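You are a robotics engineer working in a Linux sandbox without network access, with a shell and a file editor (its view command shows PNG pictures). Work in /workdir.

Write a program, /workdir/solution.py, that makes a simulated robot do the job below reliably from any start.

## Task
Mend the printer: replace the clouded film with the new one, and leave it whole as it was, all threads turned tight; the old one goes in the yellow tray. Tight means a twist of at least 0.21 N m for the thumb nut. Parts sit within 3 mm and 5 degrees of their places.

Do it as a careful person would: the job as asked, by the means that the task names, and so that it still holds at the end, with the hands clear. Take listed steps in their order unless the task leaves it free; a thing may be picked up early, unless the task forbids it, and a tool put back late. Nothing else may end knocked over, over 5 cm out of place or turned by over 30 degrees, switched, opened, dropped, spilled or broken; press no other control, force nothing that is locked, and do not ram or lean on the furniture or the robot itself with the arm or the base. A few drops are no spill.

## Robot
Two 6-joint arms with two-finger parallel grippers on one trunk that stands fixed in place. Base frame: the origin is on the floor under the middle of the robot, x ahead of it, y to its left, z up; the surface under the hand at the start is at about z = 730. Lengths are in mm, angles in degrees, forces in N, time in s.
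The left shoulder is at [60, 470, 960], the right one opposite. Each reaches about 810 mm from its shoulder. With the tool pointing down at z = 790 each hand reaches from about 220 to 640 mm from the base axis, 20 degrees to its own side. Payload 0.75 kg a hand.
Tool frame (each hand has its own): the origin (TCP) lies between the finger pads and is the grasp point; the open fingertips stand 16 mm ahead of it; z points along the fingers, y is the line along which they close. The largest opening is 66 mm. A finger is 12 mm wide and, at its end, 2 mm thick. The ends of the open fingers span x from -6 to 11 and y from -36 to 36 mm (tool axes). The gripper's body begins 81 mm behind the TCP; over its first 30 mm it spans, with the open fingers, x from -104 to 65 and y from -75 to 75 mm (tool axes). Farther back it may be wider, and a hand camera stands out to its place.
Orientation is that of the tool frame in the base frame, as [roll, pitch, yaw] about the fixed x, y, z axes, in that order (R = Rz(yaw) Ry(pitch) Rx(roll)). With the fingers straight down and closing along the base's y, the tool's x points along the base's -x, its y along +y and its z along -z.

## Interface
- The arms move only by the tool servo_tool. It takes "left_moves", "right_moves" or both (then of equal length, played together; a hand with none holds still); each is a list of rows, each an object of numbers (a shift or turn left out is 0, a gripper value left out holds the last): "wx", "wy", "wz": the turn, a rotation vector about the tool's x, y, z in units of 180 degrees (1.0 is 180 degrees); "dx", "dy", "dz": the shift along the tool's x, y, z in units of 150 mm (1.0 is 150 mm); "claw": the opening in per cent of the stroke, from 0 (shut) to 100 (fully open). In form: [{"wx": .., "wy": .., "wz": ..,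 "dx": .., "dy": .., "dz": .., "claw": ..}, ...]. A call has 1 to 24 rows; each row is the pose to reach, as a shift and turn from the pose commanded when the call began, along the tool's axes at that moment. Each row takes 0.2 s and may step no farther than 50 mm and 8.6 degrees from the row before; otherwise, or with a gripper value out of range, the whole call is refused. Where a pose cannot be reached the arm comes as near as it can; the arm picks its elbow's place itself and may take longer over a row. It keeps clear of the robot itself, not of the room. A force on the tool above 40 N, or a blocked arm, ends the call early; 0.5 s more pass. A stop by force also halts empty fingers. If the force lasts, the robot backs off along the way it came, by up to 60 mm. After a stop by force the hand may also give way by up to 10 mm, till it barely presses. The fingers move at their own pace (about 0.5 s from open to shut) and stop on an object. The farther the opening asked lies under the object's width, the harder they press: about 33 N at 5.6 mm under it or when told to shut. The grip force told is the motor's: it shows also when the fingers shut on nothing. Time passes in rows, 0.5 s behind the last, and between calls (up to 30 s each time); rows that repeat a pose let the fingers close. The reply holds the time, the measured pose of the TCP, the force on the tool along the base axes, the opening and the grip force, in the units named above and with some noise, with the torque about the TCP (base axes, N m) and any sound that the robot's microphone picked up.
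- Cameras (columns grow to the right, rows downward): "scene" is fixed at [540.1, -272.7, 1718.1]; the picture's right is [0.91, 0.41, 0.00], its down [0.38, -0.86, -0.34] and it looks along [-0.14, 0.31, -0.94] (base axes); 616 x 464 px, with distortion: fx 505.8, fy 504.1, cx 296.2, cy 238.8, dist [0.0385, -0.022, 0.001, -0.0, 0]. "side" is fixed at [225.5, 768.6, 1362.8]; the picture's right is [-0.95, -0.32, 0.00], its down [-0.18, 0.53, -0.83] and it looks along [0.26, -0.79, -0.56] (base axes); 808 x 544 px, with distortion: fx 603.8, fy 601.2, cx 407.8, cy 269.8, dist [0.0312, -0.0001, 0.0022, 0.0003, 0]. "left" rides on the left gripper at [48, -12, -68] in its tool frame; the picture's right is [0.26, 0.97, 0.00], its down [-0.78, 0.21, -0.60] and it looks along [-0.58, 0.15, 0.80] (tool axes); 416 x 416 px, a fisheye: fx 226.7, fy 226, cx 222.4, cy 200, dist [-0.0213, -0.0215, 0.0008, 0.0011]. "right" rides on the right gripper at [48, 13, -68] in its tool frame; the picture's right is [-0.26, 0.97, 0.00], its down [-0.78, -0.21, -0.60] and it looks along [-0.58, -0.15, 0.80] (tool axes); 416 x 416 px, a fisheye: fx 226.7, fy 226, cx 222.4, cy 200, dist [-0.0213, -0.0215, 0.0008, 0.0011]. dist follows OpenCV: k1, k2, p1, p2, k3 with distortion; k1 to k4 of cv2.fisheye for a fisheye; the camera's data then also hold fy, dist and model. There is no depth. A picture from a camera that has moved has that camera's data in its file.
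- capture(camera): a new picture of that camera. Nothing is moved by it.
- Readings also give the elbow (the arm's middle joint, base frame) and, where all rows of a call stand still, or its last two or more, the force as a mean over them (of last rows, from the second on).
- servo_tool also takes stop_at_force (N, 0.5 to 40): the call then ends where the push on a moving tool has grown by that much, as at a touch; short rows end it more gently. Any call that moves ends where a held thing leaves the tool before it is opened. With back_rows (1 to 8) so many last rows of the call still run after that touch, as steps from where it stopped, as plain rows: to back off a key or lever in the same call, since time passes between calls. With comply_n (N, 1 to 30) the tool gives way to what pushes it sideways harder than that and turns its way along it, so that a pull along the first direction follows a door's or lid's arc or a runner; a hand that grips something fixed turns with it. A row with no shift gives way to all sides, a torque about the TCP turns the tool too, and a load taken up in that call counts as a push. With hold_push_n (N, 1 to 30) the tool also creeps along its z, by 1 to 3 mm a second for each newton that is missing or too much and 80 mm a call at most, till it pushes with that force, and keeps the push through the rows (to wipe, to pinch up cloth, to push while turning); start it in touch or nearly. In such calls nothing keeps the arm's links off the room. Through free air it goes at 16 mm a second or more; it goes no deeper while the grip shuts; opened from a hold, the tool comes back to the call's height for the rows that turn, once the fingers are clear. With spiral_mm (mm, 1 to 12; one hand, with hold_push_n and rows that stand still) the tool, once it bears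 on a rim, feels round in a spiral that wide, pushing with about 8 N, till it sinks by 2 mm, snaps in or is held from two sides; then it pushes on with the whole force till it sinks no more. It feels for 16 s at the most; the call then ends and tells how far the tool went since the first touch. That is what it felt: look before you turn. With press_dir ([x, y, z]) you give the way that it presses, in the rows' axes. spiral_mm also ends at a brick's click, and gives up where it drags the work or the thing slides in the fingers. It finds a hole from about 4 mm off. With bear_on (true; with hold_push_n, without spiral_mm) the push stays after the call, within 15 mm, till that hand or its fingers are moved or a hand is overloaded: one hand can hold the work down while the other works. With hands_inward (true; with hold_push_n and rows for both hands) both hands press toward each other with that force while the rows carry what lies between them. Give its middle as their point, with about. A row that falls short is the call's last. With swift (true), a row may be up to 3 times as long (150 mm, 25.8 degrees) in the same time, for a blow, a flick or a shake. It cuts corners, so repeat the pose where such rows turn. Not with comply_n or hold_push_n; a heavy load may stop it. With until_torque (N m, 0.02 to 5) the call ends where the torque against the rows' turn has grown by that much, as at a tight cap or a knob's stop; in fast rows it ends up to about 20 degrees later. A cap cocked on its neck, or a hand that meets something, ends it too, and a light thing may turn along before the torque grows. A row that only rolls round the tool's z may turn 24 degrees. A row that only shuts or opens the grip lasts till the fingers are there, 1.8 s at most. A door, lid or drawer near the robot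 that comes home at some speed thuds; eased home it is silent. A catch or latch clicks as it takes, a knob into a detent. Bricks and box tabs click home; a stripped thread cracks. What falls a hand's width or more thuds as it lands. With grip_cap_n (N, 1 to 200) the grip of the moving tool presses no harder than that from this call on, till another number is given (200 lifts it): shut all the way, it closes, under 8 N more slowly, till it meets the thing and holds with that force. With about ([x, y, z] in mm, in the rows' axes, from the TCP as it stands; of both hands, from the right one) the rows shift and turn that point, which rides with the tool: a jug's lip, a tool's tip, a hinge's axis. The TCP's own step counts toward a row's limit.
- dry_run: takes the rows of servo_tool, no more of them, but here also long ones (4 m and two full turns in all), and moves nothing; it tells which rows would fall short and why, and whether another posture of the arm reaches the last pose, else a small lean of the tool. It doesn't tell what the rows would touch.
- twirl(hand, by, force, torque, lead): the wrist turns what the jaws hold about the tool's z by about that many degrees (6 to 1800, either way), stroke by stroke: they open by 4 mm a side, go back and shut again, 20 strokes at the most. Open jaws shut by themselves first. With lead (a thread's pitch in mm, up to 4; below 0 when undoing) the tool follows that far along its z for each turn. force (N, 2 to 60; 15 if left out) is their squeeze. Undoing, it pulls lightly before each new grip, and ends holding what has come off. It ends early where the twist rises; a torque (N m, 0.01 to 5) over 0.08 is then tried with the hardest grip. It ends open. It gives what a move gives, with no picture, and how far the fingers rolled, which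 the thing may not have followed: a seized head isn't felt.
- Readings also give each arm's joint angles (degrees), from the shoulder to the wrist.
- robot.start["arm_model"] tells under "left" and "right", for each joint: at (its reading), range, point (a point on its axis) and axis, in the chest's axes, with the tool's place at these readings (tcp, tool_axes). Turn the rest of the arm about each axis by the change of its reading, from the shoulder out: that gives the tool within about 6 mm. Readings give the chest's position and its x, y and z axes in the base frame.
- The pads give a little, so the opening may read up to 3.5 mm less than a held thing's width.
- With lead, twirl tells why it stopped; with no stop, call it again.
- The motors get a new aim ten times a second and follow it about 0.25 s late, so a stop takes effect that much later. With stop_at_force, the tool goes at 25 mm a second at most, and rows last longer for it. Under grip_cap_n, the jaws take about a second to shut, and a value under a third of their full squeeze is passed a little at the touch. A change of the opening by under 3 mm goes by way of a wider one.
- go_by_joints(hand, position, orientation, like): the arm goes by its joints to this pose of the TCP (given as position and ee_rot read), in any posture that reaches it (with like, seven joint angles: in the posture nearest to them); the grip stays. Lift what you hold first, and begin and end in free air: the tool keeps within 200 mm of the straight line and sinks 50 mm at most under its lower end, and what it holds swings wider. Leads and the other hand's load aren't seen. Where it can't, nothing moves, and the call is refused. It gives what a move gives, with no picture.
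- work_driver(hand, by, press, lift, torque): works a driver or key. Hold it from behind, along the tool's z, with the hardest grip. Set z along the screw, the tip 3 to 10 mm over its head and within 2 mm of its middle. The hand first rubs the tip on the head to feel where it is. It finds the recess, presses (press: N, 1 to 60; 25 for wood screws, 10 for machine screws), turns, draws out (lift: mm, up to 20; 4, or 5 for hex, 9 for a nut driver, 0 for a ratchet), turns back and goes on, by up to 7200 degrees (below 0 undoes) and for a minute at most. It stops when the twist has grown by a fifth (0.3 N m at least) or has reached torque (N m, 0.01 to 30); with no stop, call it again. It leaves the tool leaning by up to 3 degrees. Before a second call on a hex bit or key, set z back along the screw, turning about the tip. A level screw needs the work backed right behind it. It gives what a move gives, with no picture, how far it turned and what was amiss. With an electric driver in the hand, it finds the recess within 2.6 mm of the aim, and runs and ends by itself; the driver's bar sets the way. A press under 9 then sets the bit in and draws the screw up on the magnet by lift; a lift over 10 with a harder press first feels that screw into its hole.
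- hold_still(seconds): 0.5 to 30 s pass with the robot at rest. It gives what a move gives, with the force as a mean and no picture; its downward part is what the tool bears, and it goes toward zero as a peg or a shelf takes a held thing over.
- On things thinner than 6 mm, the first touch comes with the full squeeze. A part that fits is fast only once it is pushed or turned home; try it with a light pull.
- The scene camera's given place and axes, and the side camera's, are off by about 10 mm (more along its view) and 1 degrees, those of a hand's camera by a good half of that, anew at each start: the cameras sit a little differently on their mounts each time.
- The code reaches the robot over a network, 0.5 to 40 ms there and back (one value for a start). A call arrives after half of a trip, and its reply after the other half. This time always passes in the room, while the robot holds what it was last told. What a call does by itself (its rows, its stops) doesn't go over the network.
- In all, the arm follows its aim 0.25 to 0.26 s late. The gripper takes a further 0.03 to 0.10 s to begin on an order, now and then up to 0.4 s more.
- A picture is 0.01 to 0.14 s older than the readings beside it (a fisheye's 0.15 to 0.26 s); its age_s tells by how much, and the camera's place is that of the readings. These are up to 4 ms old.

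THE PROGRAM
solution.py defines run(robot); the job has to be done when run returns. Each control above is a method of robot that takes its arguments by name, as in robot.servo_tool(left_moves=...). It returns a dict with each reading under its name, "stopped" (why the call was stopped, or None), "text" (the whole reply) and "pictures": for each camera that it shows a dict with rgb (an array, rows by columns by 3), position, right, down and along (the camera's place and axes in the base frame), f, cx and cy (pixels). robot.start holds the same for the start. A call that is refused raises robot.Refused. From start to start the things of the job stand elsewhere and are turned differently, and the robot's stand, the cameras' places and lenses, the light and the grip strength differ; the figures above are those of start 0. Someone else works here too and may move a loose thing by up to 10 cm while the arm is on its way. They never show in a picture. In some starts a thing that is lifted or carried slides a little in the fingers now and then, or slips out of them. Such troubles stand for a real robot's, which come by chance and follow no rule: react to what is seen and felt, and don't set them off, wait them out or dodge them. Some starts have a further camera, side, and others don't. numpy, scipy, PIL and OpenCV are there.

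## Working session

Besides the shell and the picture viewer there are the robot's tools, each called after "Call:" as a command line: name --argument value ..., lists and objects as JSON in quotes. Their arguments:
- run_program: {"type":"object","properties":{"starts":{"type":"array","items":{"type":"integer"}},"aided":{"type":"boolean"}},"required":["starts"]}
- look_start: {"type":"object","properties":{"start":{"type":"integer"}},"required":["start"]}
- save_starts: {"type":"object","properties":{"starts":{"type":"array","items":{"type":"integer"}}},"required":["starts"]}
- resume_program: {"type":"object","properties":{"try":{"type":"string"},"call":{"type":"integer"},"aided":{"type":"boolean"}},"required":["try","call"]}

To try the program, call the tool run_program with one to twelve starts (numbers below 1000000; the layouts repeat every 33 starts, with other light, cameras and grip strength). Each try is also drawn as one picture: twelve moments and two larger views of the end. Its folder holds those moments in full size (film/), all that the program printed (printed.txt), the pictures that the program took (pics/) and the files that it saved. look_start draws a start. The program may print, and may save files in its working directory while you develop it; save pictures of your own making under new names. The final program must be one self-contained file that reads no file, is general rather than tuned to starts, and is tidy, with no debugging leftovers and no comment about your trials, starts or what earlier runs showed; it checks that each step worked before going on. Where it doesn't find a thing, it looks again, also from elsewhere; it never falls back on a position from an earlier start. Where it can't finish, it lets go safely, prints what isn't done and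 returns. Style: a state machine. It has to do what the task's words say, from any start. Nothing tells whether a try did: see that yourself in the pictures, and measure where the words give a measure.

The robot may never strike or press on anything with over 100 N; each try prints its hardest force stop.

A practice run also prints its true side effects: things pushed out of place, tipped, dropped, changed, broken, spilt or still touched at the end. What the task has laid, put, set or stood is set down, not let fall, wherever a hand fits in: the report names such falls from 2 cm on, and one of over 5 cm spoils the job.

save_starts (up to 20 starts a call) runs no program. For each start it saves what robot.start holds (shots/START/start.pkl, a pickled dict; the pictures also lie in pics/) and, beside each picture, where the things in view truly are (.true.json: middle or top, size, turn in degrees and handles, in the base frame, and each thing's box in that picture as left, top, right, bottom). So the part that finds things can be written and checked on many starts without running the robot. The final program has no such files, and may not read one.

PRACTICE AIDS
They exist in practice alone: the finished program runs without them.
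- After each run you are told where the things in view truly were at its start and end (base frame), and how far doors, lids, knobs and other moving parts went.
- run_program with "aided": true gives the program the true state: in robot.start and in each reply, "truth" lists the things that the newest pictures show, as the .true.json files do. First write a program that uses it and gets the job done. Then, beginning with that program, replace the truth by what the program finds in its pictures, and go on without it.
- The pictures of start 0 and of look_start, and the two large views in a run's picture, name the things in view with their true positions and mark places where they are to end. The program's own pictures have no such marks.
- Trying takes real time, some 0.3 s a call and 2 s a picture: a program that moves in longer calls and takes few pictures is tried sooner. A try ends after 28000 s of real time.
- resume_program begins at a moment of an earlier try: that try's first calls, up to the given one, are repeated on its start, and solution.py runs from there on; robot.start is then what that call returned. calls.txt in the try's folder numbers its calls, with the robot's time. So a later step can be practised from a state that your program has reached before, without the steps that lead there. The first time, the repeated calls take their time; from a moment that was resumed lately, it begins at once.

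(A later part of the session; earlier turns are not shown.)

Call:
run_program --starts '[736,737,738,739,740,741,742,743,744,745,746,761]'

```text
start 736: the program ran to its end; ended at 923 s after 649 calls; force stops 0; side effects: none; picture: runs/052_start736/film.png
truly, at the start (base frame, mm): new film middle [412.0, -337.0, 740.0], turned 29.0 degrees; vat frame middle [483.0, -75.0, 809.0], turned -90.0 degrees; thumb nut middle [483.0, 11.0, 832.0], turned -90.0 degrees; thumb nut middle [483.0, -161.0, 832.0], turned -90.0 degrees; clouded film middle [473.0, -75.0, 800.0], turned -90.0 degrees; yellow tray top [455.0, 175.0, 734.0], turned -90.0 degrees; small printer middle [505.0, -75.0, 837.0], turned -90.0 degrees; yellow tray middle [455.0, 175.0, 742.0], turned -90.0 degrees
truly, at the end (base frame, mm): new film middle [471.0, -72.0, 800.0], turned -90.0 degrees; vat frame middle [482.0, -72.0, 809.0], turned -90.0 degrees; thumb nut middle [481.0, 13.0, 832.0], turned -97.0 degrees; thumb nut middle [482.0, -159.0, 832.0], turned 64.0 degrees; clouded film middle [458.0, 176.0, 744.0], turned 0.0 degrees; yellow tray top [455.0, 175.0, 734.0], turned -90.0 degrees; printed van middle [385.0, 465.0, 739.0], turned 10.0 degrees; brown parts box right side middle [433.0, 566.0, 731.0], turned to 0.0 degrees (shut 90.0, open 0.0); magnet tin middle [505.0, 460.0, 738.0], turned -98.0 degrees; brown parts box right back ear middle [517.0, 566.0, 731.0], turned to 0.0 degrees (shut 90.0, open 0.0); deckhouse middle [510.0, -648.0, 747.0], turned -95.0 degrees; ballast block middle [430.0, -675.0, 739.0], turned -82.0 degrees; brown parts box back wall middle [518.0, 670.0, 731.0], turned to -0.0 degrees (shut 90.0, open 0.0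); towing bollard middle [595.0, -605.0, 743.0], turned -98.0 degrees; brown parts box right lid wing middle [599.0, 577.0, 731.0], turned to 0.0 degrees (shut 90.0, open 0.0); towing winch middle [600.0, -685.0, 744.0], turned -80.0 degrees
truly, parts that move: brown parts box right side turns from 90 (shut) to 0 (open) degrees: 0 at the start, 0 to 0 on the way, 0 at the end; brown parts box right front ear turns from 90 (shut) to 0 (open) degrees: -0 at the start, -0 to -0 on the way, -0 at the end; brown parts box right back ear turns from 90 (shut) to 0 (open) degrees: 0 at the start, 0 to 0 on the way, 0 at the end; brown parts box front wall turns from 90 (shut) to 0 (open) degrees: -0 at the start, -0 to -0 on the way, -0 at the end; brown parts box wall top turns from 90 (shut) to 0 (open) degrees: -0 at the start, -0 to -0 on the way, -0 at the end; brown parts box inner wall turns from 90 (shut) to 0 (open) degrees: 0 at the start, 0 to 0 on the way, 0 at the end; brown parts box back wall turns from 90 (shut) to 0 (open) degrees: -0 at the start, -0 to -0 on the way, -0 at the end; brown parts box right lid wing turns from 90 (shut) to 0 (open) degrees: 0 at the start, 0 to 0 on the way, 0 at the end
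The new film is in, both thumb nuts are tight, and the clouded film lies in the tray.

start 737: the program ran to its end; ended at 652 s after 437 calls; force stops 0; side effects: none; picture: runs/052_start737/film.png
truly, at the start (base frame, mm): new film middle [373.0, -285.0, 740.0], turned 30.0 degrees; vat frame middle [433.0, 25.0, 809.0], turned -90.0 degrees; thumb nut middle [433.0, 111.0, 832.0], turned -90.0 degrees; thumb nut middle [433.0, -61.0, 832.0], turned -90.0 degrees; clouded film middle [423.0, 25.0, 800.0], turned -90.0 degrees; yellow tray top [405.0, 275.0, 734.0], turned -90.0 degrees; small printer middle [455.0, 25.0, 837.0], turned -90.0 degrees; yellow tray middle [405.0, 275.0, 742.0], turned -90.0 degrees; vat film leaflet middle [731.0, 187.0, 863.0], turned -98.0 degrees
truly, at the end (base frame, mm): new film middle [422.0, 25.0, 800.0], turned -90.0 degrees; vat frame middle [432.0, 25.0, 809.0], turned -89.0 degrees; thumb nut middle [432.0, 111.0, 832.0], turned 127.0 degrees; thumb nut middle [433.0, -61.0, 832.0], turned -165.0 degrees; clouded film middle [411.0, 275.0, 744.0], turned -1.0 degrees; yellow tray top [405.0, 275.0, 734.0], turned -90.0 degrees; deckhouse middle [460.0, -548.0, 747.0], turned -95.0 degrees; ballast block middle [380.0, -575.0, 739.0], turned -82.0 degrees; magnet tin middle [455.0, 560.0, 738.0], turned -98.0 degrees; printed van middle [335.0, 565.0, 739.0], turned 10.0 degrees; towing bollard middle [545.0, -505.0, 743.0], turned -98.0 degrees; towing winch middle [550.0, -585.0, 744.0], turned -80.0 degrees; brown parts box right side middle [383.0, 666.0, 731.0], turned to 0.0 degrees (shut 90.0, open 0.0); brown parts box right back ear middle [467.0, 666.0, 731.0], turned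 to 0.0 degrees (shut 90.0, open 0.0); brown parts box right front ear middle [296.0, 666.0, 731.0], turned to -0.0 degrees (shut 90.0, open 0.0); yellow tray middle [405.0, 275.0, 742.0], turned -90.0 degrees
truly, parts that move: brown parts box right side turns from 90 (shut) to 0 (open) degrees: 0 at the start, 0 to 0 on the way, 0 at the end; brown parts box right back ear turns from 90 (shut) to 0 (open) degrees: 0 at the start, 0 to 0 on the way, 0 at the end; brown parts box right front ear turns from 90 (shut) to 0 (open) degrees: -0 at the start, -0 to -0 on the way, -0 at the end; brown parts box right lid wing turns from 90 (shut) to 0 (open) degrees: 0 at the start, 0 to 0 on the way, 0 at the end; brown parts box back wall turns from 90 (shut) to 0 (open) degrees: -0 at the start, -0 to -0 on the way, -0 at the end
The new film is in, both thumb nuts are tight, and the clouded film lies in the tray.

start 738: the program ran to its end; ended at 612 s after 416 calls; force stops 0; side effects: none; picture: runs/052_start738/film.png
truly, at the start (base frame, mm): new film middle [515.0, -232.0, 740.0], turned -87.0 degrees; vat frame middle [433.0, -25.0, 809.0], turned -90.0 degrees; thumb nut middle [433.0, 61.0, 832.0], turned -90.0 degrees; thumb nut middle [433.0, -111.0, 832.0], turned -90.0 degrees; clouded film middle [423.0, -25.0, 800.0], turned -90.0 degrees; yellow tray top [405.0, 225.0, 734.0], turned -90.0 degrees; small printer middle [455.0, -25.0, 837.0], turned -90.0 degrees; yellow tray middle [405.0, 225.0, 742.0], turned -90.0 degrees; vat film leaflet middle [697.0, 191.0, 863.0], turned -95.0 degrees
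truly, at the end (base frame, mm): new film middle [423.0, -24.0, 800.0], turned -90.0 degrees; vat frame middle [434.0, -25.0, 809.0], turned -90.0 degrees; thumb nut middle [433.0, 61.0, 832.0], turned -138.0 degrees; thumb nut middle [433.0, -111.0, 832.0], turned 81.0 degrees; clouded film middle [411.0, 226.0, 744.0], turned 0.0 degrees; yellow tray top [405.0, 225.0, 734.0], turned -90.0 degrees; magnet tin middle [455.0, 510.0, 738.0], turned -98.0 degrees; printed van middle [335.0, 515.0, 739.0], turned 10.0 degrees; deckhouse middle [460.0, -598.0, 747.0], turned -95.0 degrees; ballast block middle [380.0, -625.0, 739.0], turned -82.0 degrees; brown parts box right side middle [383.0, 616.0, 731.0], turned to 0.0 degrees (shut 90.0, open 0.0); towing bollard middle [545.0, -555.0, 743.0], turned -98.0 degrees; brown parts box right back ear middle [467.0, 616.0, 731.0], turned to 0.0 degrees (shut 90.0, open 0.0); brown parts box right front ear middle [296.0, 616.0, 731.0], turned to -0.0 degrees (shut 90.0, open 0.0); towing winch middle [550.0, -635.0, 744.0], turned -80.0 degrees; brown parts box right lid wing middle [549.0, 627.0, 731.0], turned to 0.0 degrees (shut 90.0, open 0.0)
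truly, parts that move: brown parts box right side turns from 90 (shut) to 0 (open) degrees: 0 at the start, 0 to 0 on the way, 0 at the end; brown parts box right back ear turns from 90 (shut) to 0 (open) degrees: 0 at the start, 0 to 0 on the way, 0 at the end; brown parts box right front ear turns from 90 (shut) to 0 (open) degrees: -0 at the start, -0 to -0 on the way, -0 at the end; brown parts box right lid wing turns from 90 (shut) to 0 (open) degrees: 0 at the start, 0 to 0 on the way, 0 at the end; brown parts box back wall turns from 90 (shut) to 0 (open) degrees: -0 at the start, -0 to -0 on the way, -0 at the end; brown parts box front wall turns from 90 (shut) to 0 (open) degrees: -0 at the start, -0 to -0 on the way, -0 at the end
The new film is in, both thumb nuts are tight, and the clouded film lies in the tray.

start 739: the program ran to its end; ended at 621 s after 410 calls; force stops 0; side effects: none; picture: runs/052_start739/film.png
truly, at the start (base frame, mm): new film middle [533.0, -339.0, 740.0], turned 79.0 degrees; vat frame middle [433.0, -125.0, 809.0], turned -90.0 degrees; thumb nut middle [433.0, -39.0, 832.0], turned -90.0 degrees; thumb nut middle [433.0, -211.0, 832.0], turned -90.0 degrees; clouded film middle [423.0, -125.0, 800.0], turned -90.0 degrees; yellow tray top [405.0, 125.0, 734.0], turned -90.0 degrees; yellow tray middle [405.0, 125.0, 742.0], turned -90.0 degrees; small printer middle [455.0, -125.0, 837.0], turned -90.0 degrees; towing bollard middle [545.0, -655.0, 743.0], turned -98.0 degrees; vat film leaflet middle [725.0, 132.0, 863.0], turned -98.0 degrees; deckhouse middle [460.0, -698.0, 747.0], turned -95.0 degrees; sealed resin bottle middle [790.0, -350.0, 822.0], turned -98.0 degrees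; ballast block middle [380.0, -725.0, 739.0], turned -82.0 degrees
truly, at the end (base frame, mm): new film middle [424.0, -124.0, 800.0], turned -90.0 degrees; vat frame middle [434.0, -124.0, 809.0], turned -90.0 degrees; thumb nut middle [433.0, -39.0, 832.0], turned 80.0 degrees; thumb nut middle [433.0, -211.0, 832.0], turned 33.0 degrees; clouded film middle [406.0, 126.0, 744.0], turned 0.0 degrees; yellow tray top [405.0, 125.0, 734.0], turned -90.0 degrees; brown parts box right side middle [383.0, 516.0, 731.0], turned to 0.0 degrees (shut 90.0, open 0.0); brown parts box right back ear middle [467.0, 516.0, 731.0], turned to 0.0 degrees (shut 90.0, open 0.0); magnet tin middle [455.0, 410.0, 738.0], turned -98.0 degrees; printed van middle [335.0, 415.0, 739.0], turned 10.0 degrees; brown parts box right front ear middle [297.0, 516.0, 731.0], turned to -0.0 degrees (shut 90.0, open 0.0); brown parts box middle [383.0, 620.0, 731.0], turned -90.0 degrees; brown parts box back wall middle [468.0, 620.0, 731.0], turned to -0.0 degrees (shut 90.0, open 0.0); brown parts box right lid wing middle [549.0, 527.0, 731.0], turned to 0.0 degrees (shut 90.0, open 0.0); brown parts box front wall middle [299.0, 620.0, 731.0], turned to -0.0 degrees (shut 90.0, open 0.0); brown parts box wall top middle [273.0, 620.0, 731.0], turned to -0.0 degrees (shut 90.0, open 0.0)
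truly, parts that move: brown parts box right side turns from 90 (shut) to 0 (open) degrees: 0 at the start, 0 to 0 on the way, 0 at the end; brown parts box right back ear turns from 90 (shut) to 0 (open) degrees: 0 at the start, 0 to 0 on the way, 0 at the end; brown parts box right front ear turns from 90 (shut) to 0 (open) degrees: -0 at the start, -0 to -0 on the way, -0 at the end; brown parts box back wall turns from 90 (shut) to 0 (open) degrees: -0 at the start, -0 to -0 on the way, -0 at the end; brown parts box right lid wing turns from 90 (shut) to 0 (open) degrees: 0 at the start, 0 to 0 on the way, 0 at the end; brown parts box front wall turns from 90 (shut) to 0 (open) degrees: -0 at the start, -0 to -0 on the way, -0 at the end; brown parts box wall top turns from 90 (shut) to 0 (open) degrees: -0 at the start, -0 to -0 on the way, -0 at the end
The new film is in, both thumb nuts are tight, and the clouded film lies in the tray.

start 740: the program ran to its end; ended at 612 s after 417 calls; force stops 0; side effects: none; picture: runs/052_start740/film.png
truly, at the start (base frame, mm): new film middle [426.0, -343.0, 740.0], turned -93.0 degrees; vat frame middle [433.0, -25.0, 809.0], turned -90.0 degrees; thumb nut middle [433.0, 61.0, 832.0], turned -90.0 degrees; thumb nut middle [433.0, -111.0, 832.0], turned -90.0 degrees; clouded film middle [423.0, -25.0, 800.0], turned -90.0 degrees; yellow tray top [405.0, 225.0, 734.0], turned -90.0 degrees; small printer middle [455.0, -25.0, 837.0], turned -90.0 degrees; yellow tray middle [405.0, 225.0, 742.0], turned -90.0 degrees; vat film leaflet middle [712.0, 203.0, 863.0], turned -79.0 degrees
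truly, at the end (base frame, mm): new film middle [423.0, -24.0, 800.0], turned -90.0 degrees; vat frame middle [433.0, -24.0, 809.0], turned -90.0 degrees; thumb nut middle [433.0, 61.0, 832.0], turned -138.0 degrees; thumb nut middle [433.0, -111.0, 832.0], turned 42.0 degrees; clouded film middle [410.0, 228.0, 744.0], turned 0.0 degrees; yellow tray top [405.0, 225.0, 734.0], turned -90.0 degrees; printed van middle [335.0, 515.0, 739.0], turned 10.0 degrees; magnet tin middle [455.0, 510.0, 738.0], turned -98.0 degrees; deckhouse middle [460.0, -598.0, 747.0], turned -95.0 degrees; ballast block middle [380.0, -625.0, 739.0], turned -82.0 degrees; brown parts box right side middle [383.0, 616.0, 731.0], turned to 0.0 degrees (shut 90.0, open 0.0); towing bollard middle [545.0, -555.0, 743.0], turned -98.0 degrees; brown parts box right back ear middle [467.0, 616.0, 731.0], turned to 0.0 degrees (shut 90.0, open 0.0); brown parts box right front ear middle [297.0, 616.0, 731.0], turned to -0.0 degrees (shut 90.0, open 0.0); towing winch middle [550.0, -635.0, 744.0], turned -80.0 degrees; brown parts box right lid wing middle [549.0, 627.0, 731.0], turned to 0.0 degrees (shut 90.0, open 0.0)
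truly, parts that move: brown parts box right side turns from 90 (shut) to 0 (open) degrees: 0 at the start, 0 to 0 on the way, 0 at the end; brown parts box right back ear turns from 90 (shut) to 0 (open) degrees: 0 at the start, 0 to 0 on the way, 0 at the end; brown parts box right front ear turns from 90 (shut) to 0 (open) degrees: -0 at the start, -0 to -0 on the way, -0 at the end; brown parts box right lid wing turns from 90 (shut) to 0 (open) degrees: 0 at the start, 0 to 0 on the way, 0 at the end; brown parts box back wall turns from 90 (shut) to 0 (open) degrees: -0 at the start, -0 to -0 on the way, -0 at the end; brown parts box front wall turns from 90 (shut) to 0 (open) degrees: -0 at the start, -0 to -0 on the way, -0 at the end
The new film is in, both thumb nuts are tight, and the clouded film lies in the tray.

start 741: the program ran to its end; ended at 655 s after 437 calls; force stops 0; side effects: none; picture: runs/052_start741/film.png
truly, at the start (base frame, mm): new film middle [309.0, -315.0, 740.0], turned 130.0 degrees; vat frame middle [383.0, -25.0, 809.0], turned -90.0 degrees; thumb nut middle [383.0, 61.0, 832.0], turned -90.0 degrees; thumb nut middle [383.0, -111.0, 832.0], turned -90.0 degrees; clouded film middle [373.0, -25.0, 800.0], turned -90.0 degrees; yellow tray top [355.0, 225.0, 734.0], turned -90.0 degrees; small printer middle [405.0, -25.0, 837.0], turned -90.0 degrees; yellow tray middle [355.0, 225.0, 742.0], turned -90.0 degrees; vat film leaflet middle [658.0, 213.0, 863.0], turned -100.0 degrees
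truly, at the end (base frame, mm): new film middle [374.0, -24.0, 800.0], turned -90.0 degrees; vat frame middle [384.0, -24.0, 809.0], turned -90.0 degrees; thumb nut middle [383.0, 61.0, 832.0], turned 15.0 degrees; thumb nut middle [383.0, -111.0, 832.0], turned 130.0 degrees; clouded film middle [358.0, 226.0, 744.0], turned 0.0 degrees; yellow tray top [355.0, 225.0, 734.0], turned -90.0 degrees; magnet tin middle [405.0, 510.0, 738.0], turned -98.0 degrees; deckhouse middle [410.0, -598.0, 747.0], turned -95.0 degrees; towing bollard middle [495.0, -555.0, 743.0], turned -98.0 degrees; printed van middle [285.0, 515.0, 739.0], turned 10.0 degrees; brown parts box right back ear middle [417.0, 616.0, 731.0], turned to 0.0 degrees (shut 90.0, open 0.0); brown parts box right side middle [333.0, 616.0, 731.0], turned to 0.0 degrees (shut 90.0, open 0.0); ballast block middle [330.0, -625.0, 739.0], turned -82.0 degrees; towing winch middle [500.0, -635.0, 744.0], turned -80.0 degrees; brown parts box right lid wing middle [499.0, 627.0, 731.0], turned to 0.0 degrees (shut 90.0, open 0.0); brown parts box right front ear middle [247.0, 616.0, 731.0], turned to -0.0 degrees (shut 90.0, open 0.0)
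truly, parts that move: brown parts box right back ear turns from 90 (shut) to 0 (open) degrees: 0 at the start, 0 to 0 on the way, 0 at the end; brown parts box right side turns from 90 (shut) to 0 (open) degrees: 0 at the start, 0 to 0 on the way, 0 at the end; brown parts box right lid wing turns from 90 (shut) to 0 (open) degrees: 0 at the start, 0 to 0 on the way, 0 at the end; brown parts box right front ear turns from 90 (shut) to 0 (open) degrees: -0 at the start, -0 to -0 on the way, -0 at the end; brown parts box back wall turns from 90 (shut) to 0 (open) degrees: -0 at the start, -0 to -0 on the way, -0 at the end; brown parts box lid turns from 90 (shut) to 0 (open) degrees: -0 at the start, -0 to -0 on the way, -0 at the end
The new film is in, both thumb nuts are tight, and the clouded film lies in the tray.

start 742: the program ran to its end; ended at 871 s after 559 calls; force stops 1, the hardest at 40 N; side effects: none; picture: runs/052_start742/film.png
truly, at the start (base frame, mm): new film middle [388.0, -398.0, 740.0], turned 74.0 degrees; vat frame middle [433.0, -75.0, 809.0], turned -90.0 degrees; thumb nut middle [433.0, 11.0, 832.0], turned -90.0 degrees; thumb nut middle [433.0, -161.0, 832.0], turned -90.0 degrees; clouded film middle [423.0, -75.0, 800.0], turned -90.0 degrees; yellow tray top [405.0, 175.0, 734.0], turned -90.0 degrees; small printer middle [455.0, -75.0, 837.0], turned -90.0 degrees; yellow tray middle [405.0, 175.0, 742.0], turned -90.0 degrees; vat film leaflet middle [693.0, 227.0, 863.0], turned -96.0 degrees
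truly, at the end (base frame, mm): new film middle [422.0, -74.0, 800.0], turned -89.0 degrees; vat frame middle [433.0, -74.0, 809.0], turned -90.0 degrees; thumb nut middle [432.0, 12.0, 832.0], turned -2.0 degrees; thumb nut middle [433.0, -160.0, 832.0], turned -173.0 degrees; clouded film middle [409.0, 170.0, 744.0], turned -179.0 degrees; yellow tray top [405.0, 175.0, 734.0], turned -90.0 degrees; printed van middle [335.0, 465.0, 739.0], turned 10.0 degrees; magnet tin middle [455.0, 460.0, 738.0], turned -98.0 degrees; brown parts box right side middle [383.0, 566.0, 731.0], turned to 0.0 degrees (shut 90.0, open 0.0); brown parts box right back ear middle [467.0, 566.0, 731.0], turned to 0.0 degrees (shut 90.0, open 0.0); brown parts box right front ear middle [296.0, 566.0, 731.0], turned to -0.0 degrees (shut 90.0, open 0.0); deckhouse middle [460.0, -648.0, 747.0], turned -95.0 degrees; ballast block middle [380.0, -675.0, 739.0], turned -82.0 degrees; brown parts box middle [383.0, 670.0, 731.0], turned -90.0 degrees; brown parts box right lid wing middle [549.0, 577.0, 731.0], turned to 0.0 degrees (shut 90.0, open 0.0); towing bollard middle [545.0, -605.0, 743.0], turned -98.0 degrees
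truly, parts that move: brown parts box right side turns from 90 (shut) to 0 (open) degrees: 0 at the start, 0 to 0 on the way, 0 at the end; brown parts box right back ear turns from 90 (shut) to 0 (open) degrees: 0 at the start, 0 to 0 on the way, 0 at the end; brown parts box right front ear turns from 90 (shut) to 0 (open) degrees: -0 at the start, -0 to -0 on the way, -0 at the end; brown parts box right lid wing turns from 90 (shut) to 0 (open) degrees: 0 at the start, 0 to 0 on the way, 0 at the end; brown parts box back wall turns from 90 (shut) to 0 (open) degrees: -0 at the start, -0 to -0 on the way, -0 at the end; brown parts box front wall turns from 90 (shut) to 0 (open) degrees: -0 at the start, -0 to -0 on the way, -0 at the end
The new film is in, both thumb nuts are tight, and the clouded film lies in the tray.

start 743: the program ran to its end; ended at 635 s after 413 calls; force stops 0; side effects: none; picture: runs/052_start743/film.png
truly, at the start (base frame, mm): new film middle [357.0, -146.0, 740.0], turned -4.0 degrees; vat frame middle [383.0, 25.0, 809.0], turned -90.0 degrees; thumb nut middle [383.0, 111.0, 832.0], turned -90.0 degrees; thumb nut middle [383.0, -61.0, 832.0], turned -90.0 degrees; clouded film middle [373.0, 25.0, 800.0], turned -90.0 degrees; yellow tray top [355.0, 275.0, 734.0], turned -90.0 degrees; yellow tray middle [355.0, 275.0, 742.0], turned -90.0 degrees; small printer middle [405.0, 25.0, 837.0], turned -90.0 degrees; vat film leaflet middle [664.0, 214.0, 863.0], turned -97.0 degrees
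truly, at the end (base frame, mm): new film middle [373.0, 26.0, 800.0], turned -90.0 degrees; vat frame middle [382.0, 26.0, 809.0], turned -90.0 degrees; thumb nut middle [383.0, 111.0, 832.0], turned 40.0 degrees; thumb nut middle [382.0, -61.0, 832.0], turned 172.0 degrees; clouded film middle [358.0, 278.0, 744.0], turned 0.0 degrees; yellow tray top [355.0, 275.0, 734.0], turned -90.0 degrees; deckhouse middle [410.0, -548.0, 747.0], turned -95.0 degrees; magnet tin middle [405.0, 560.0, 738.0], turned -98.0 degrees; ballast block middle [330.0, -575.0, 739.0], turned -82.0 degrees; towing bollard middle [495.0, -505.0, 743.0], turned -98.0 degrees; towing winch middle [500.0, -585.0, 744.0], turned -80.0 degrees; printed van middle [285.0, 565.0, 739.0], turned 10.0 degrees; brown parts box right back ear middle [417.0, 666.0, 731.0], turned to 0.0 degrees (shut 90.0, open 0.0); brown parts box right side middle [333.0, 666.0, 731.0], turned to 0.0 degrees (shut 90.0, open 0.0); brown parts box right lid wing middle [499.0, 677.0, 731.0], turned to 0.0 degrees (shut 90.0, open 0.0); yellow tray middle [355.0, 275.0, 742.0], turned -90.0 degrees
truly, parts that move: brown parts box right back ear turns from 90 (shut) to 0 (open) degrees: 0 at the start, 0 to 0 on the way, 0 at the end; brown parts box right side turns from 90 (shut) to 0 (open) degrees: 0 at the start, 0 to 0 on the way, 0 at the end; brown parts box right lid wing turns from 90 (shut) to 0 (open) degrees: 0 at the start, 0 to 0 on the way, 0 at the end; brown parts box right front ear turns from 90 (shut) to 0 (open) degrees: -0 at the start, -0 to -0 on the way, -0 at the end; brown parts box back wall turns from 90 (shut) to 0 (open) degrees: -0 at the start, -0 to -0 on the way, -0 at the end
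The new film is in, both thumb nuts are tight, and the clouded film lies in the tray.

start 744: the program ran to its end; ended at 657 s after 428 calls; force stops 0; side effects: none; picture: runs/052_start744/film.png
truly, at the start (base frame, mm): new film middle [405.0, -123.0, 740.0], turned 142.0 degrees; vat frame middle [383.0, 75.0, 809.0], turned -90.0 degrees; thumb nut middle [383.0, 161.0, 832.0], turned -90.0 degrees; thumb nut middle [383.0, -11.0, 832.0], turned -90.0 degrees; clouded film middle [373.0, 75.0, 800.0], turned -90.0 degrees; yellow tray top [355.0, 325.0, 734.0], turned -90.0 degrees; small printer middle [405.0, 75.0, 837.0], turned -90.0 degrees; yellow tray middle [355.0, 325.0, 742.0], turned -90.0 degrees; vat film leaflet middle [701.0, 342.0, 863.0], turned -84.0 degrees
truly, at the end (base frame, mm): new film middle [372.0, 73.0, 800.0], turned -89.0 degrees; vat frame middle [381.0, 74.0, 809.0], turned -89.0 degrees; thumb nut middle [381.0, 160.0, 832.0], turned -143.0 degrees; thumb nut middle [383.0, -12.0, 832.0], turned 22.0 degrees; clouded film middle [359.0, 328.0, 744.0], turned 0.0 degrees; yellow tray top [355.0, 325.0, 734.0], turned -90.0 degrees; deckhouse middle [410.0, -498.0, 747.0], turned -95.0 degrees; ballast block middle [330.0, -525.0, 739.0], turned -82.0 degrees; towing winch middle [500.0, -535.0, 744.0], turned -80.0 degrees; magnet tin middle [405.0, 610.0, 738.0], turned -98.0 degrees; towing bollard middle [495.0, -455.0, 743.0], turned -98.0 degrees; printed van middle [285.0, 615.0, 739.0], turned 10.0 degrees; yellow tray middle [355.0, 325.0, 742.0], turned -90.0 degrees; brown parts box right back ear middle [417.0, 716.0, 731.0], turned to 0.0 degrees (shut 90.0, open 0.0);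 brown parts box right side middle [333.0, 716.0, 731.0], turned to 0.0 degrees (shut 90.0, open 0.0); vat film leaflet middle [701.0, 342.0, 863.0], turned -84.0 degrees
truly, parts that move: brown parts box right back ear turns from 90 (shut) to 0 (open) degrees: 0 at the start, 0 to 0 on the way, 0 at the end; brown parts box right side turns from 90 (shut) to 0 (open) degrees: 0 at the start, 0 to 0 on the way, 0 at the end; brown parts box right lid wing turns from 90 (shut) to 0 (open) degrees: 0 at the start, 0 to 0 on the way, 0 at the end; brown parts box right front ear turns from 90 (shut) to 0 (open) degrees: -0 at the start, -0 to -0 on the way, -0 at the end
The new film is in, both thumb nuts are tight, and the clouded film lies in the tray.

start 745: the program ran to its end; ended at 624 s after 412 calls; force stops 0; side effects: none; picture: runs/052_start745/film.png
truly, at the start (base frame, mm): new film middle [332.0, -214.0, 740.0], turned 11.0 degrees; vat frame middle [383.0, -25.0, 809.0], turned -90.0 degrees; thumb nut middle [383.0, 61.0, 832.0], turned -90.0 degrees; thumb nut middle [383.0, -111.0, 832.0], turned -90.0 degrees; clouded film middle [373.0, -25.0, 800.0], turned -90.0 degrees; yellow tray top [355.0, 225.0, 734.0], turned -90.0 degrees; small printer middle [405.0, -25.0, 837.0], turned -90.0 degrees; yellow tray middle [355.0, 225.0, 742.0], turned -90.0 degrees; vat film leaflet middle [680.0, 273.0, 863.0], turned -90.0 degrees
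truly, at the end (base frame, mm): new film middle [374.0, -26.0, 800.0], turned -90.0 degrees; vat frame middle [384.0, -25.0, 809.0], turned -90.0 degrees; thumb nut middle [383.0, 61.0, 832.0], turned -115.0 degrees; thumb nut middle [383.0, -111.0, 832.0], turned 23.0 degrees; clouded film middle [359.0, 227.0, 744.0], turned 0.0 degrees; yellow tray top [355.0, 225.0, 734.0], turned -90.0 degrees; magnet tin middle [405.0, 510.0, 738.0], turned -98.0 degrees; deckhouse middle [410.0, -598.0, 747.0], turned -95.0 degrees; printed van middle [285.0, 515.0, 739.0], turned 10.0 degrees; towing bollard middle [495.0, -555.0, 743.0], turned -98.0 degrees; brown parts box right back ear middle [417.0, 616.0, 731.0], turned to 0.0 degrees (shut 90.0, open 0.0); brown parts box right side middle [333.0, 616.0, 731.0], turned to 0.0 degrees (shut 90.0, open 0.0); ballast block middle [330.0, -625.0, 739.0], turned -82.0 degrees; towing winch middle [500.0, -635.0, 744.0], turned -80.0 degrees; brown parts box right lid wing middle [499.0, 627.0, 731.0], turned to 0.0 degrees (shut 90.0, open 0.0); brown parts box right front ear middle [246.0, 616.0, 731.0], turned to -0.0 degrees (shut 90.0, open 0.0)
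truly, parts that move: brown parts box right back ear turns from 90 (shut) to 0 (open) degrees: 0 at the start, 0 to 0 on the way, 0 at the end; brown parts box right side turns from 90 (shut) to 0 (open) degrees: 0 at the start, 0 to 0 on the way, 0 at the end; brown parts box right lid wing turns from 90 (shut) to 0 (open) degrees: 0 at the start, 0 to 0 on the way, 0 at the end; brown parts box right front ear turns from 90 (shut) to 0 (open) degrees: -0 at the start, -0 to -0 on the way, -0 at the end; brown parts box back wall turns from 90 (shut) to 0 (open) degrees: -0 at the start, -0 to -0 on the way, -0 at the end; brown parts box lid turns from 90 (shut) to 0 (open) degrees: -0 at the start, -0 to -0 on the way, -0 at the end
The new film is in, both thumb nuts are tight, and the clouded film lies in the tray.

start 746: the program ran to its end; ended at 688 s after 446 calls; force stops 0; side effects: none; picture: runs/052_start746/film.png
truly, at the start (base frame, mm): new film middle [474.0, -210.0, 740.0], turned -9.0 degrees; vat frame middle [433.0, -25.0, 809.0], turned -90.0 degrees; thumb nut middle [433.0, 61.0, 832.0], turned -90.0 degrees; thumb nut middle [433.0, -111.0, 832.0], turned -90.0 degrees; clouded film middle [423.0, -25.0, 800.0], turned -90.0 degrees; yellow tray top [405.0, 225.0, 734.0], turned -90.0 degrees; yellow tray middle [405.0, 225.0, 742.0], turned -90.0 degrees; small printer middle [455.0, -25.0, 837.0], turned -90.0 degrees; vat film leaflet middle [703.0, 113.0, 863.0], turned -100.0 degrees
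truly, at the end (base frame, mm): new film middle [423.0, -25.0, 800.0], turned -90.0 degrees; vat frame middle [433.0, -24.0, 809.0], turned -90.0 degrees; thumb nut middle [433.0, 61.0, 832.0], turned -176.0 degrees; thumb nut middle [432.0, -111.0, 832.0], turned 85.0 degrees; clouded film middle [412.0, 227.0, 744.0], turned 0.0 degrees; yellow tray top [405.0, 225.0, 734.0], turned -90.0 degrees; magnet tin middle [455.0, 510.0, 738.0], turned -98.0 degrees; printed van middle [335.0, 515.0, 739.0], turned 10.0 degrees; deckhouse middle [460.0, -598.0, 747.0], turned -95.0 degrees; ballast block middle [380.0, -625.0, 739.0], turned -82.0 degrees; brown parts box right side middle [383.0, 616.0, 731.0], turned to 0.0 degrees (shut 90.0, open 0.0); brown parts box right back ear middle [467.0, 616.0, 731.0], turned to 0.0 degrees (shut 90.0, open 0.0); towing bollard middle [545.0, -555.0, 743.0], turned -98.0 degrees; brown parts box right front ear middle [297.0, 616.0, 731.0], turned to -0.0 degrees (shut 90.0, open 0.0); towing winch middle [550.0, -635.0, 744.0], turned -80.0 degrees; brown parts box middle [383.0, 720.0, 731.0], turned -90.0 degrees
truly, parts that move: brown parts box right side turns from 90 (shut) to 0 (open) degrees: 0 at the start, 0 to 0 on the way, 0 at the end; brown parts box right back ear turns from 90 (shut) to 0 (open) degrees: 0 at the start, 0 to 0 on the way, 0 at the end; brown parts box right front ear turns from 90 (shut) to 0 (open) degrees: -0 at the start, -0 to -0 on the way, -0 at the end; brown parts box back wall turns from 90 (shut) to 0 (open) degrees: -0 at the start, -0 to -0 on the way, -0 at the end; brown parts box front wall turns from 90 (shut) to 0 (open) degrees: -0 at the start, -0 to -0 on the way, -0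 at the end; brown parts box wall top turns from 90 (shut) to 0 (open) degrees: -0 at the start, -0 to -0 on the way, -0 at the end; brown parts box right lid wing turns from 90 (shut) to 0 (open) degrees: 0 at the start, 0 to 0 on the way, 0 at the end
pick: the new film has moved
The new film is in, both thumb nuts are tight, and the clouded film lies in the tray.

start 761: the program ran to its end; ended at 716 s after 478 calls; force stops 0; side effects: none; picture: runs/052_start761/film.png
truly, at the start (base frame, mm): new film middle [402.0, -365.0, 740.0], turned 69.0 degrees; vat frame middle [383.0, -75.0, 809.0], turned -90.0 degrees; thumb nut middle [383.0, 11.0, 832.0], turned -90.0 degrees; thumb nut middle [383.0, -161.0, 832.0], turned -90.0 degrees; clouded film middle [373.0, -75.0, 800.0], turned -90.0 degrees; yellow tray top [355.0, 175.0, 734.0], turned -90.0 degrees; small printer middle [405.0, -75.0, 837.0], turned -90.0 degrees; yellow tray middle [355.0, 175.0, 742.0], turned -90.0 degrees; vat film leaflet middle [636.0, 84.0, 863.0], turned -93.0 degrees
truly, at the end (base frame, mm): new film middle [373.0, -75.0, 800.0], turned -90.0 degrees; vat frame middle [384.0, -75.0, 809.0], turned -90.0 degrees; thumb nut middle [382.0, 10.0, 832.0], turned 148.0 degrees; thumb nut middle [383.0, -162.0, 832.0], turned -48.0 degrees; clouded film middle [357.0, 176.0, 744.0], turned 0.0 degrees; yellow tray top [355.0, 175.0, 734.0], turned -90.0 degrees; magnet tin middle [405.0, 460.0, 738.0], turned -98.0 degrees; brown parts box right back ear middle [417.0, 566.0, 731.0], turned to 0.0 degrees (shut 90.0, open 0.0); brown parts box right side middle [333.0, 566.0, 731.0], turned to 0.0 degrees (shut 90.0, open 0.0); printed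 van middle [285.0, 465.0, 739.0], turned 10.0 degrees; deckhouse middle [410.0, -648.0, 747.0], turned -95.0 degrees; brown parts box right lid wing middle [499.0, 577.0, 731.0], turned to 0.0 degrees (shut 90.0, open 0.0); towing bollard middle [495.0, -605.0, 743.0], turned -98.0 degrees; brown parts box right front ear middle [247.0, 566.0, 731.0], turned to -0.0 degrees (shut 90.0, open 0.0); brown parts box back wall middle [418.0, 670.0, 731.0], turned to -0.0 degrees (shut 90.0, open 0.0); ballast block middle [330.0, -675.0, 739.0], turned -82.0 degrees
truly, parts that move: brown parts box right back ear turns from 90 (shut) to 0 (open) degrees: 0 at the start, 0 to 0 on the way, 0 at the end; brown parts box right side turns from 90 (shut) to 0 (open) degrees: 0 at the start, 0 to 0 on the way, 0 at the end; brown parts box right lid wing turns from 90 (shut) to 0 (open) degrees: 0 at the start, 0 to 0 on the way, 0 at the end; brown parts box right front ear turns from 90 (shut) to 0 (open) degrees: -0 at the start, -0 to -0 on the way, -0 at the end; brown parts box back wall turns from 90 (shut) to 0 (open) degrees: -0 at the start, -0 to -0 on the way, -0 at the end; brown parts box lid turns from 90 (shut) to 0 (open) degrees: -0 at the start, -0 to -0 on the way, -0 at the end; brown parts box lid flap turns from 90 (shut) to 0 (open) degrees: 0 at the start, 0 to 0 on the way, 0 at the end; brown parts box left back ear turns from 90 (shut) to 0 (open) degrees: 0 at the start, 0 to 0 on the way, 0 at the end
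The new film is in, both thumb nuts are tight, and the clouded film lies in the tray.
```

View /workdir/runs/052_start736/film.png

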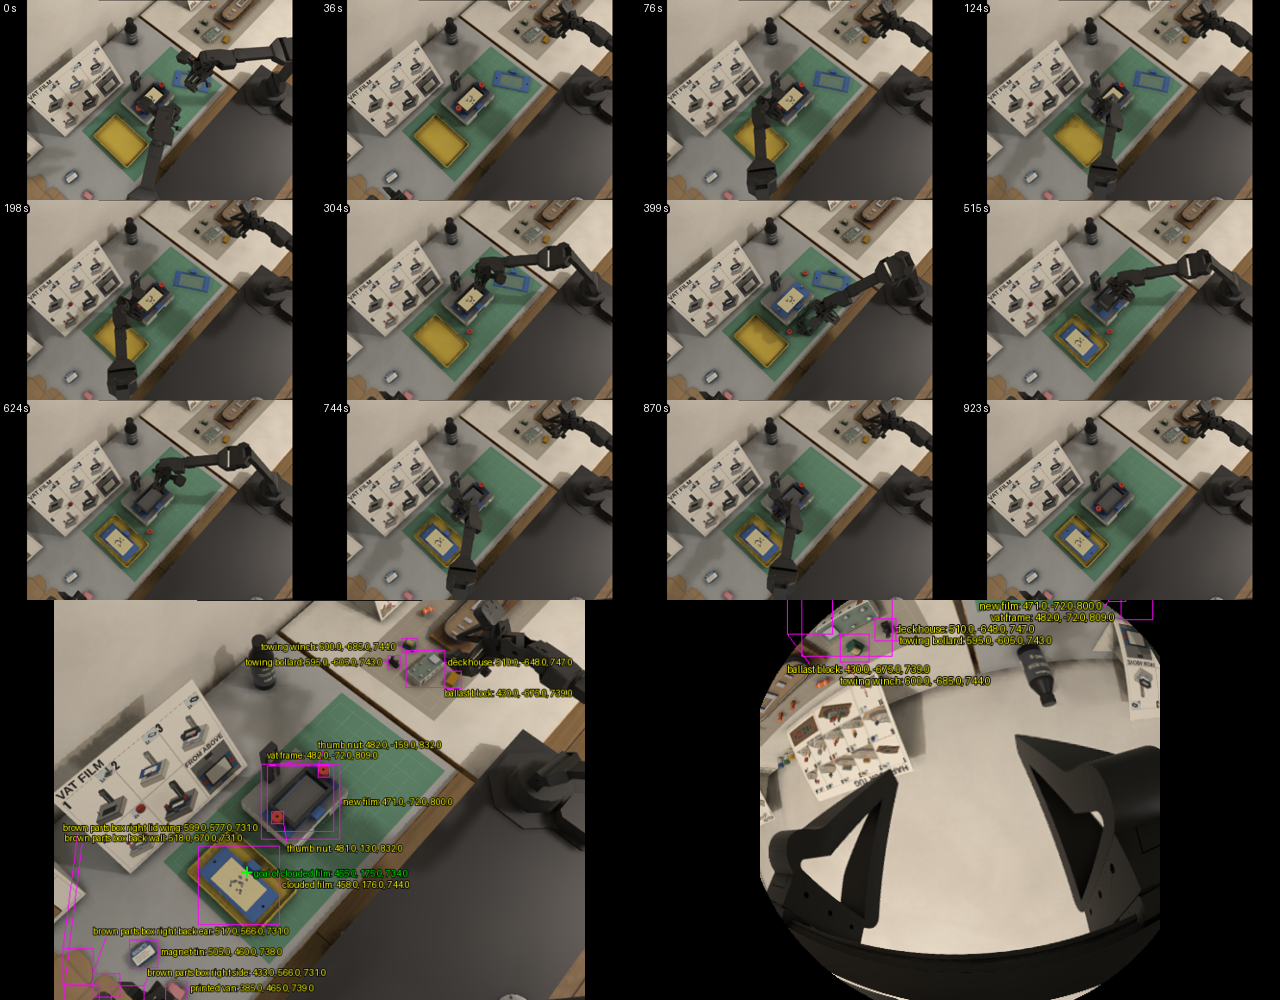

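View /workdir/runs/052_start742/film.png

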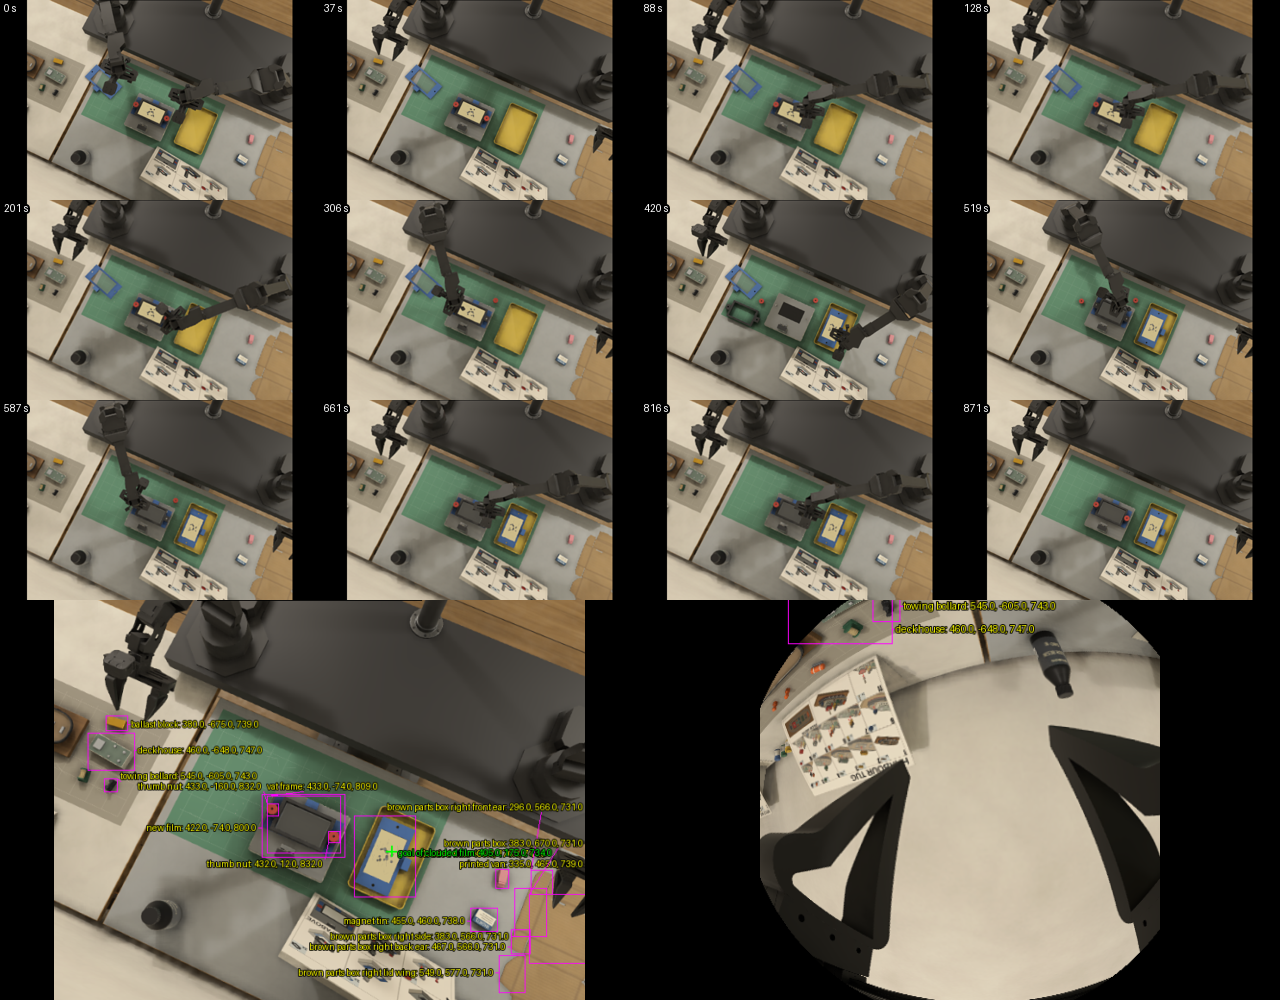

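```bash
cd /workdir && ls runs/052_start742 && head -c 1500 runs/052_start742/calls.txt && echo && grep -niE "stop|force" runs/052_start742/calls.txt | grep -v "stop_at_force" | head -20
```

```text
calls.txt
film
film.png
pics
printed.txt
solution.py
1 3.1 s servo_tool
2 3.9 s go_by_joints
3 4.9 s servo_tool
4 4.9 s capture
5 6.1 s servo_tool
6 6.1 s capture
7 8.1 s servo_tool
8 8.9 s go_by_joints
9 9.9 s servo_tool
10 9.9 s capture
11 11.1 s servo_tool
12 11.1 s capture
13 11.2 s capture
14 15.7 s servo_tool
15 15.7 s capture
16 18.2 s servo_tool
17 18.2 s capture
18 21.2 s servo_tool
19 21.2 s capture
20 24.1 s servo_tool
21 27.7 s servo_tool
22 27.7 s capture
23 30.1 s servo_tool
24 30.1 s capture
25 33.2 s servo_tool
26 33.2 s capture
27 37.0 s servo_tool
28 37.1 s capture
29 43.2 s servo_tool
30 43.2 s capture
31 45.4 s servo_tool
32 45.4 s capture
33 46.8 s servo_tool
34 50.4 s servo_tool
35 53.9 s servo_tool
36 54.0 s capture
37 55.3 s servo_tool
38 56.2 s servo_tool
39 59.8 s servo_tool
40 63.3 s servo_tool
41 63.3 s capture
42 64.7 s servo_tool
43 66.0 s servo_tool
44 69.4 s servo_tool
45 73.0 s servo_tool
46 73.0 s capture
47 74.2 s servo_tool
48 74.9 s servo_tool
49 75.8 s servo_tool
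50 79.4 s servo_tool
51 82.9 s servo_tool
52 83.0 s capture
53 84.3 s servo_tool
54 88.1 s servo_tool
55 91.6 s servo_tool
56 91.6 s capture
57 92.9 s servo_tool
58 93.7 s servo_tool
59 94.5 s servo_tool
60 95.4 s servo_tool
61 99.0 s servo_tool
62 102.5 s servo_tool
63 102.5 s capture
64 103.8 s servo_tool
65 104.5 s servo_tool
66 105.4 s servo_tool
67 108.8 s servo_tool
68 112.3 s servo_tool
69 112.3 s capture
70 113.7 s servo_tool
71 117.2 s servo_tool
72 120.8 s servo_tool
73 120.8 s capture
74 122.0 s servo_tool
75 122.8 s ser
```

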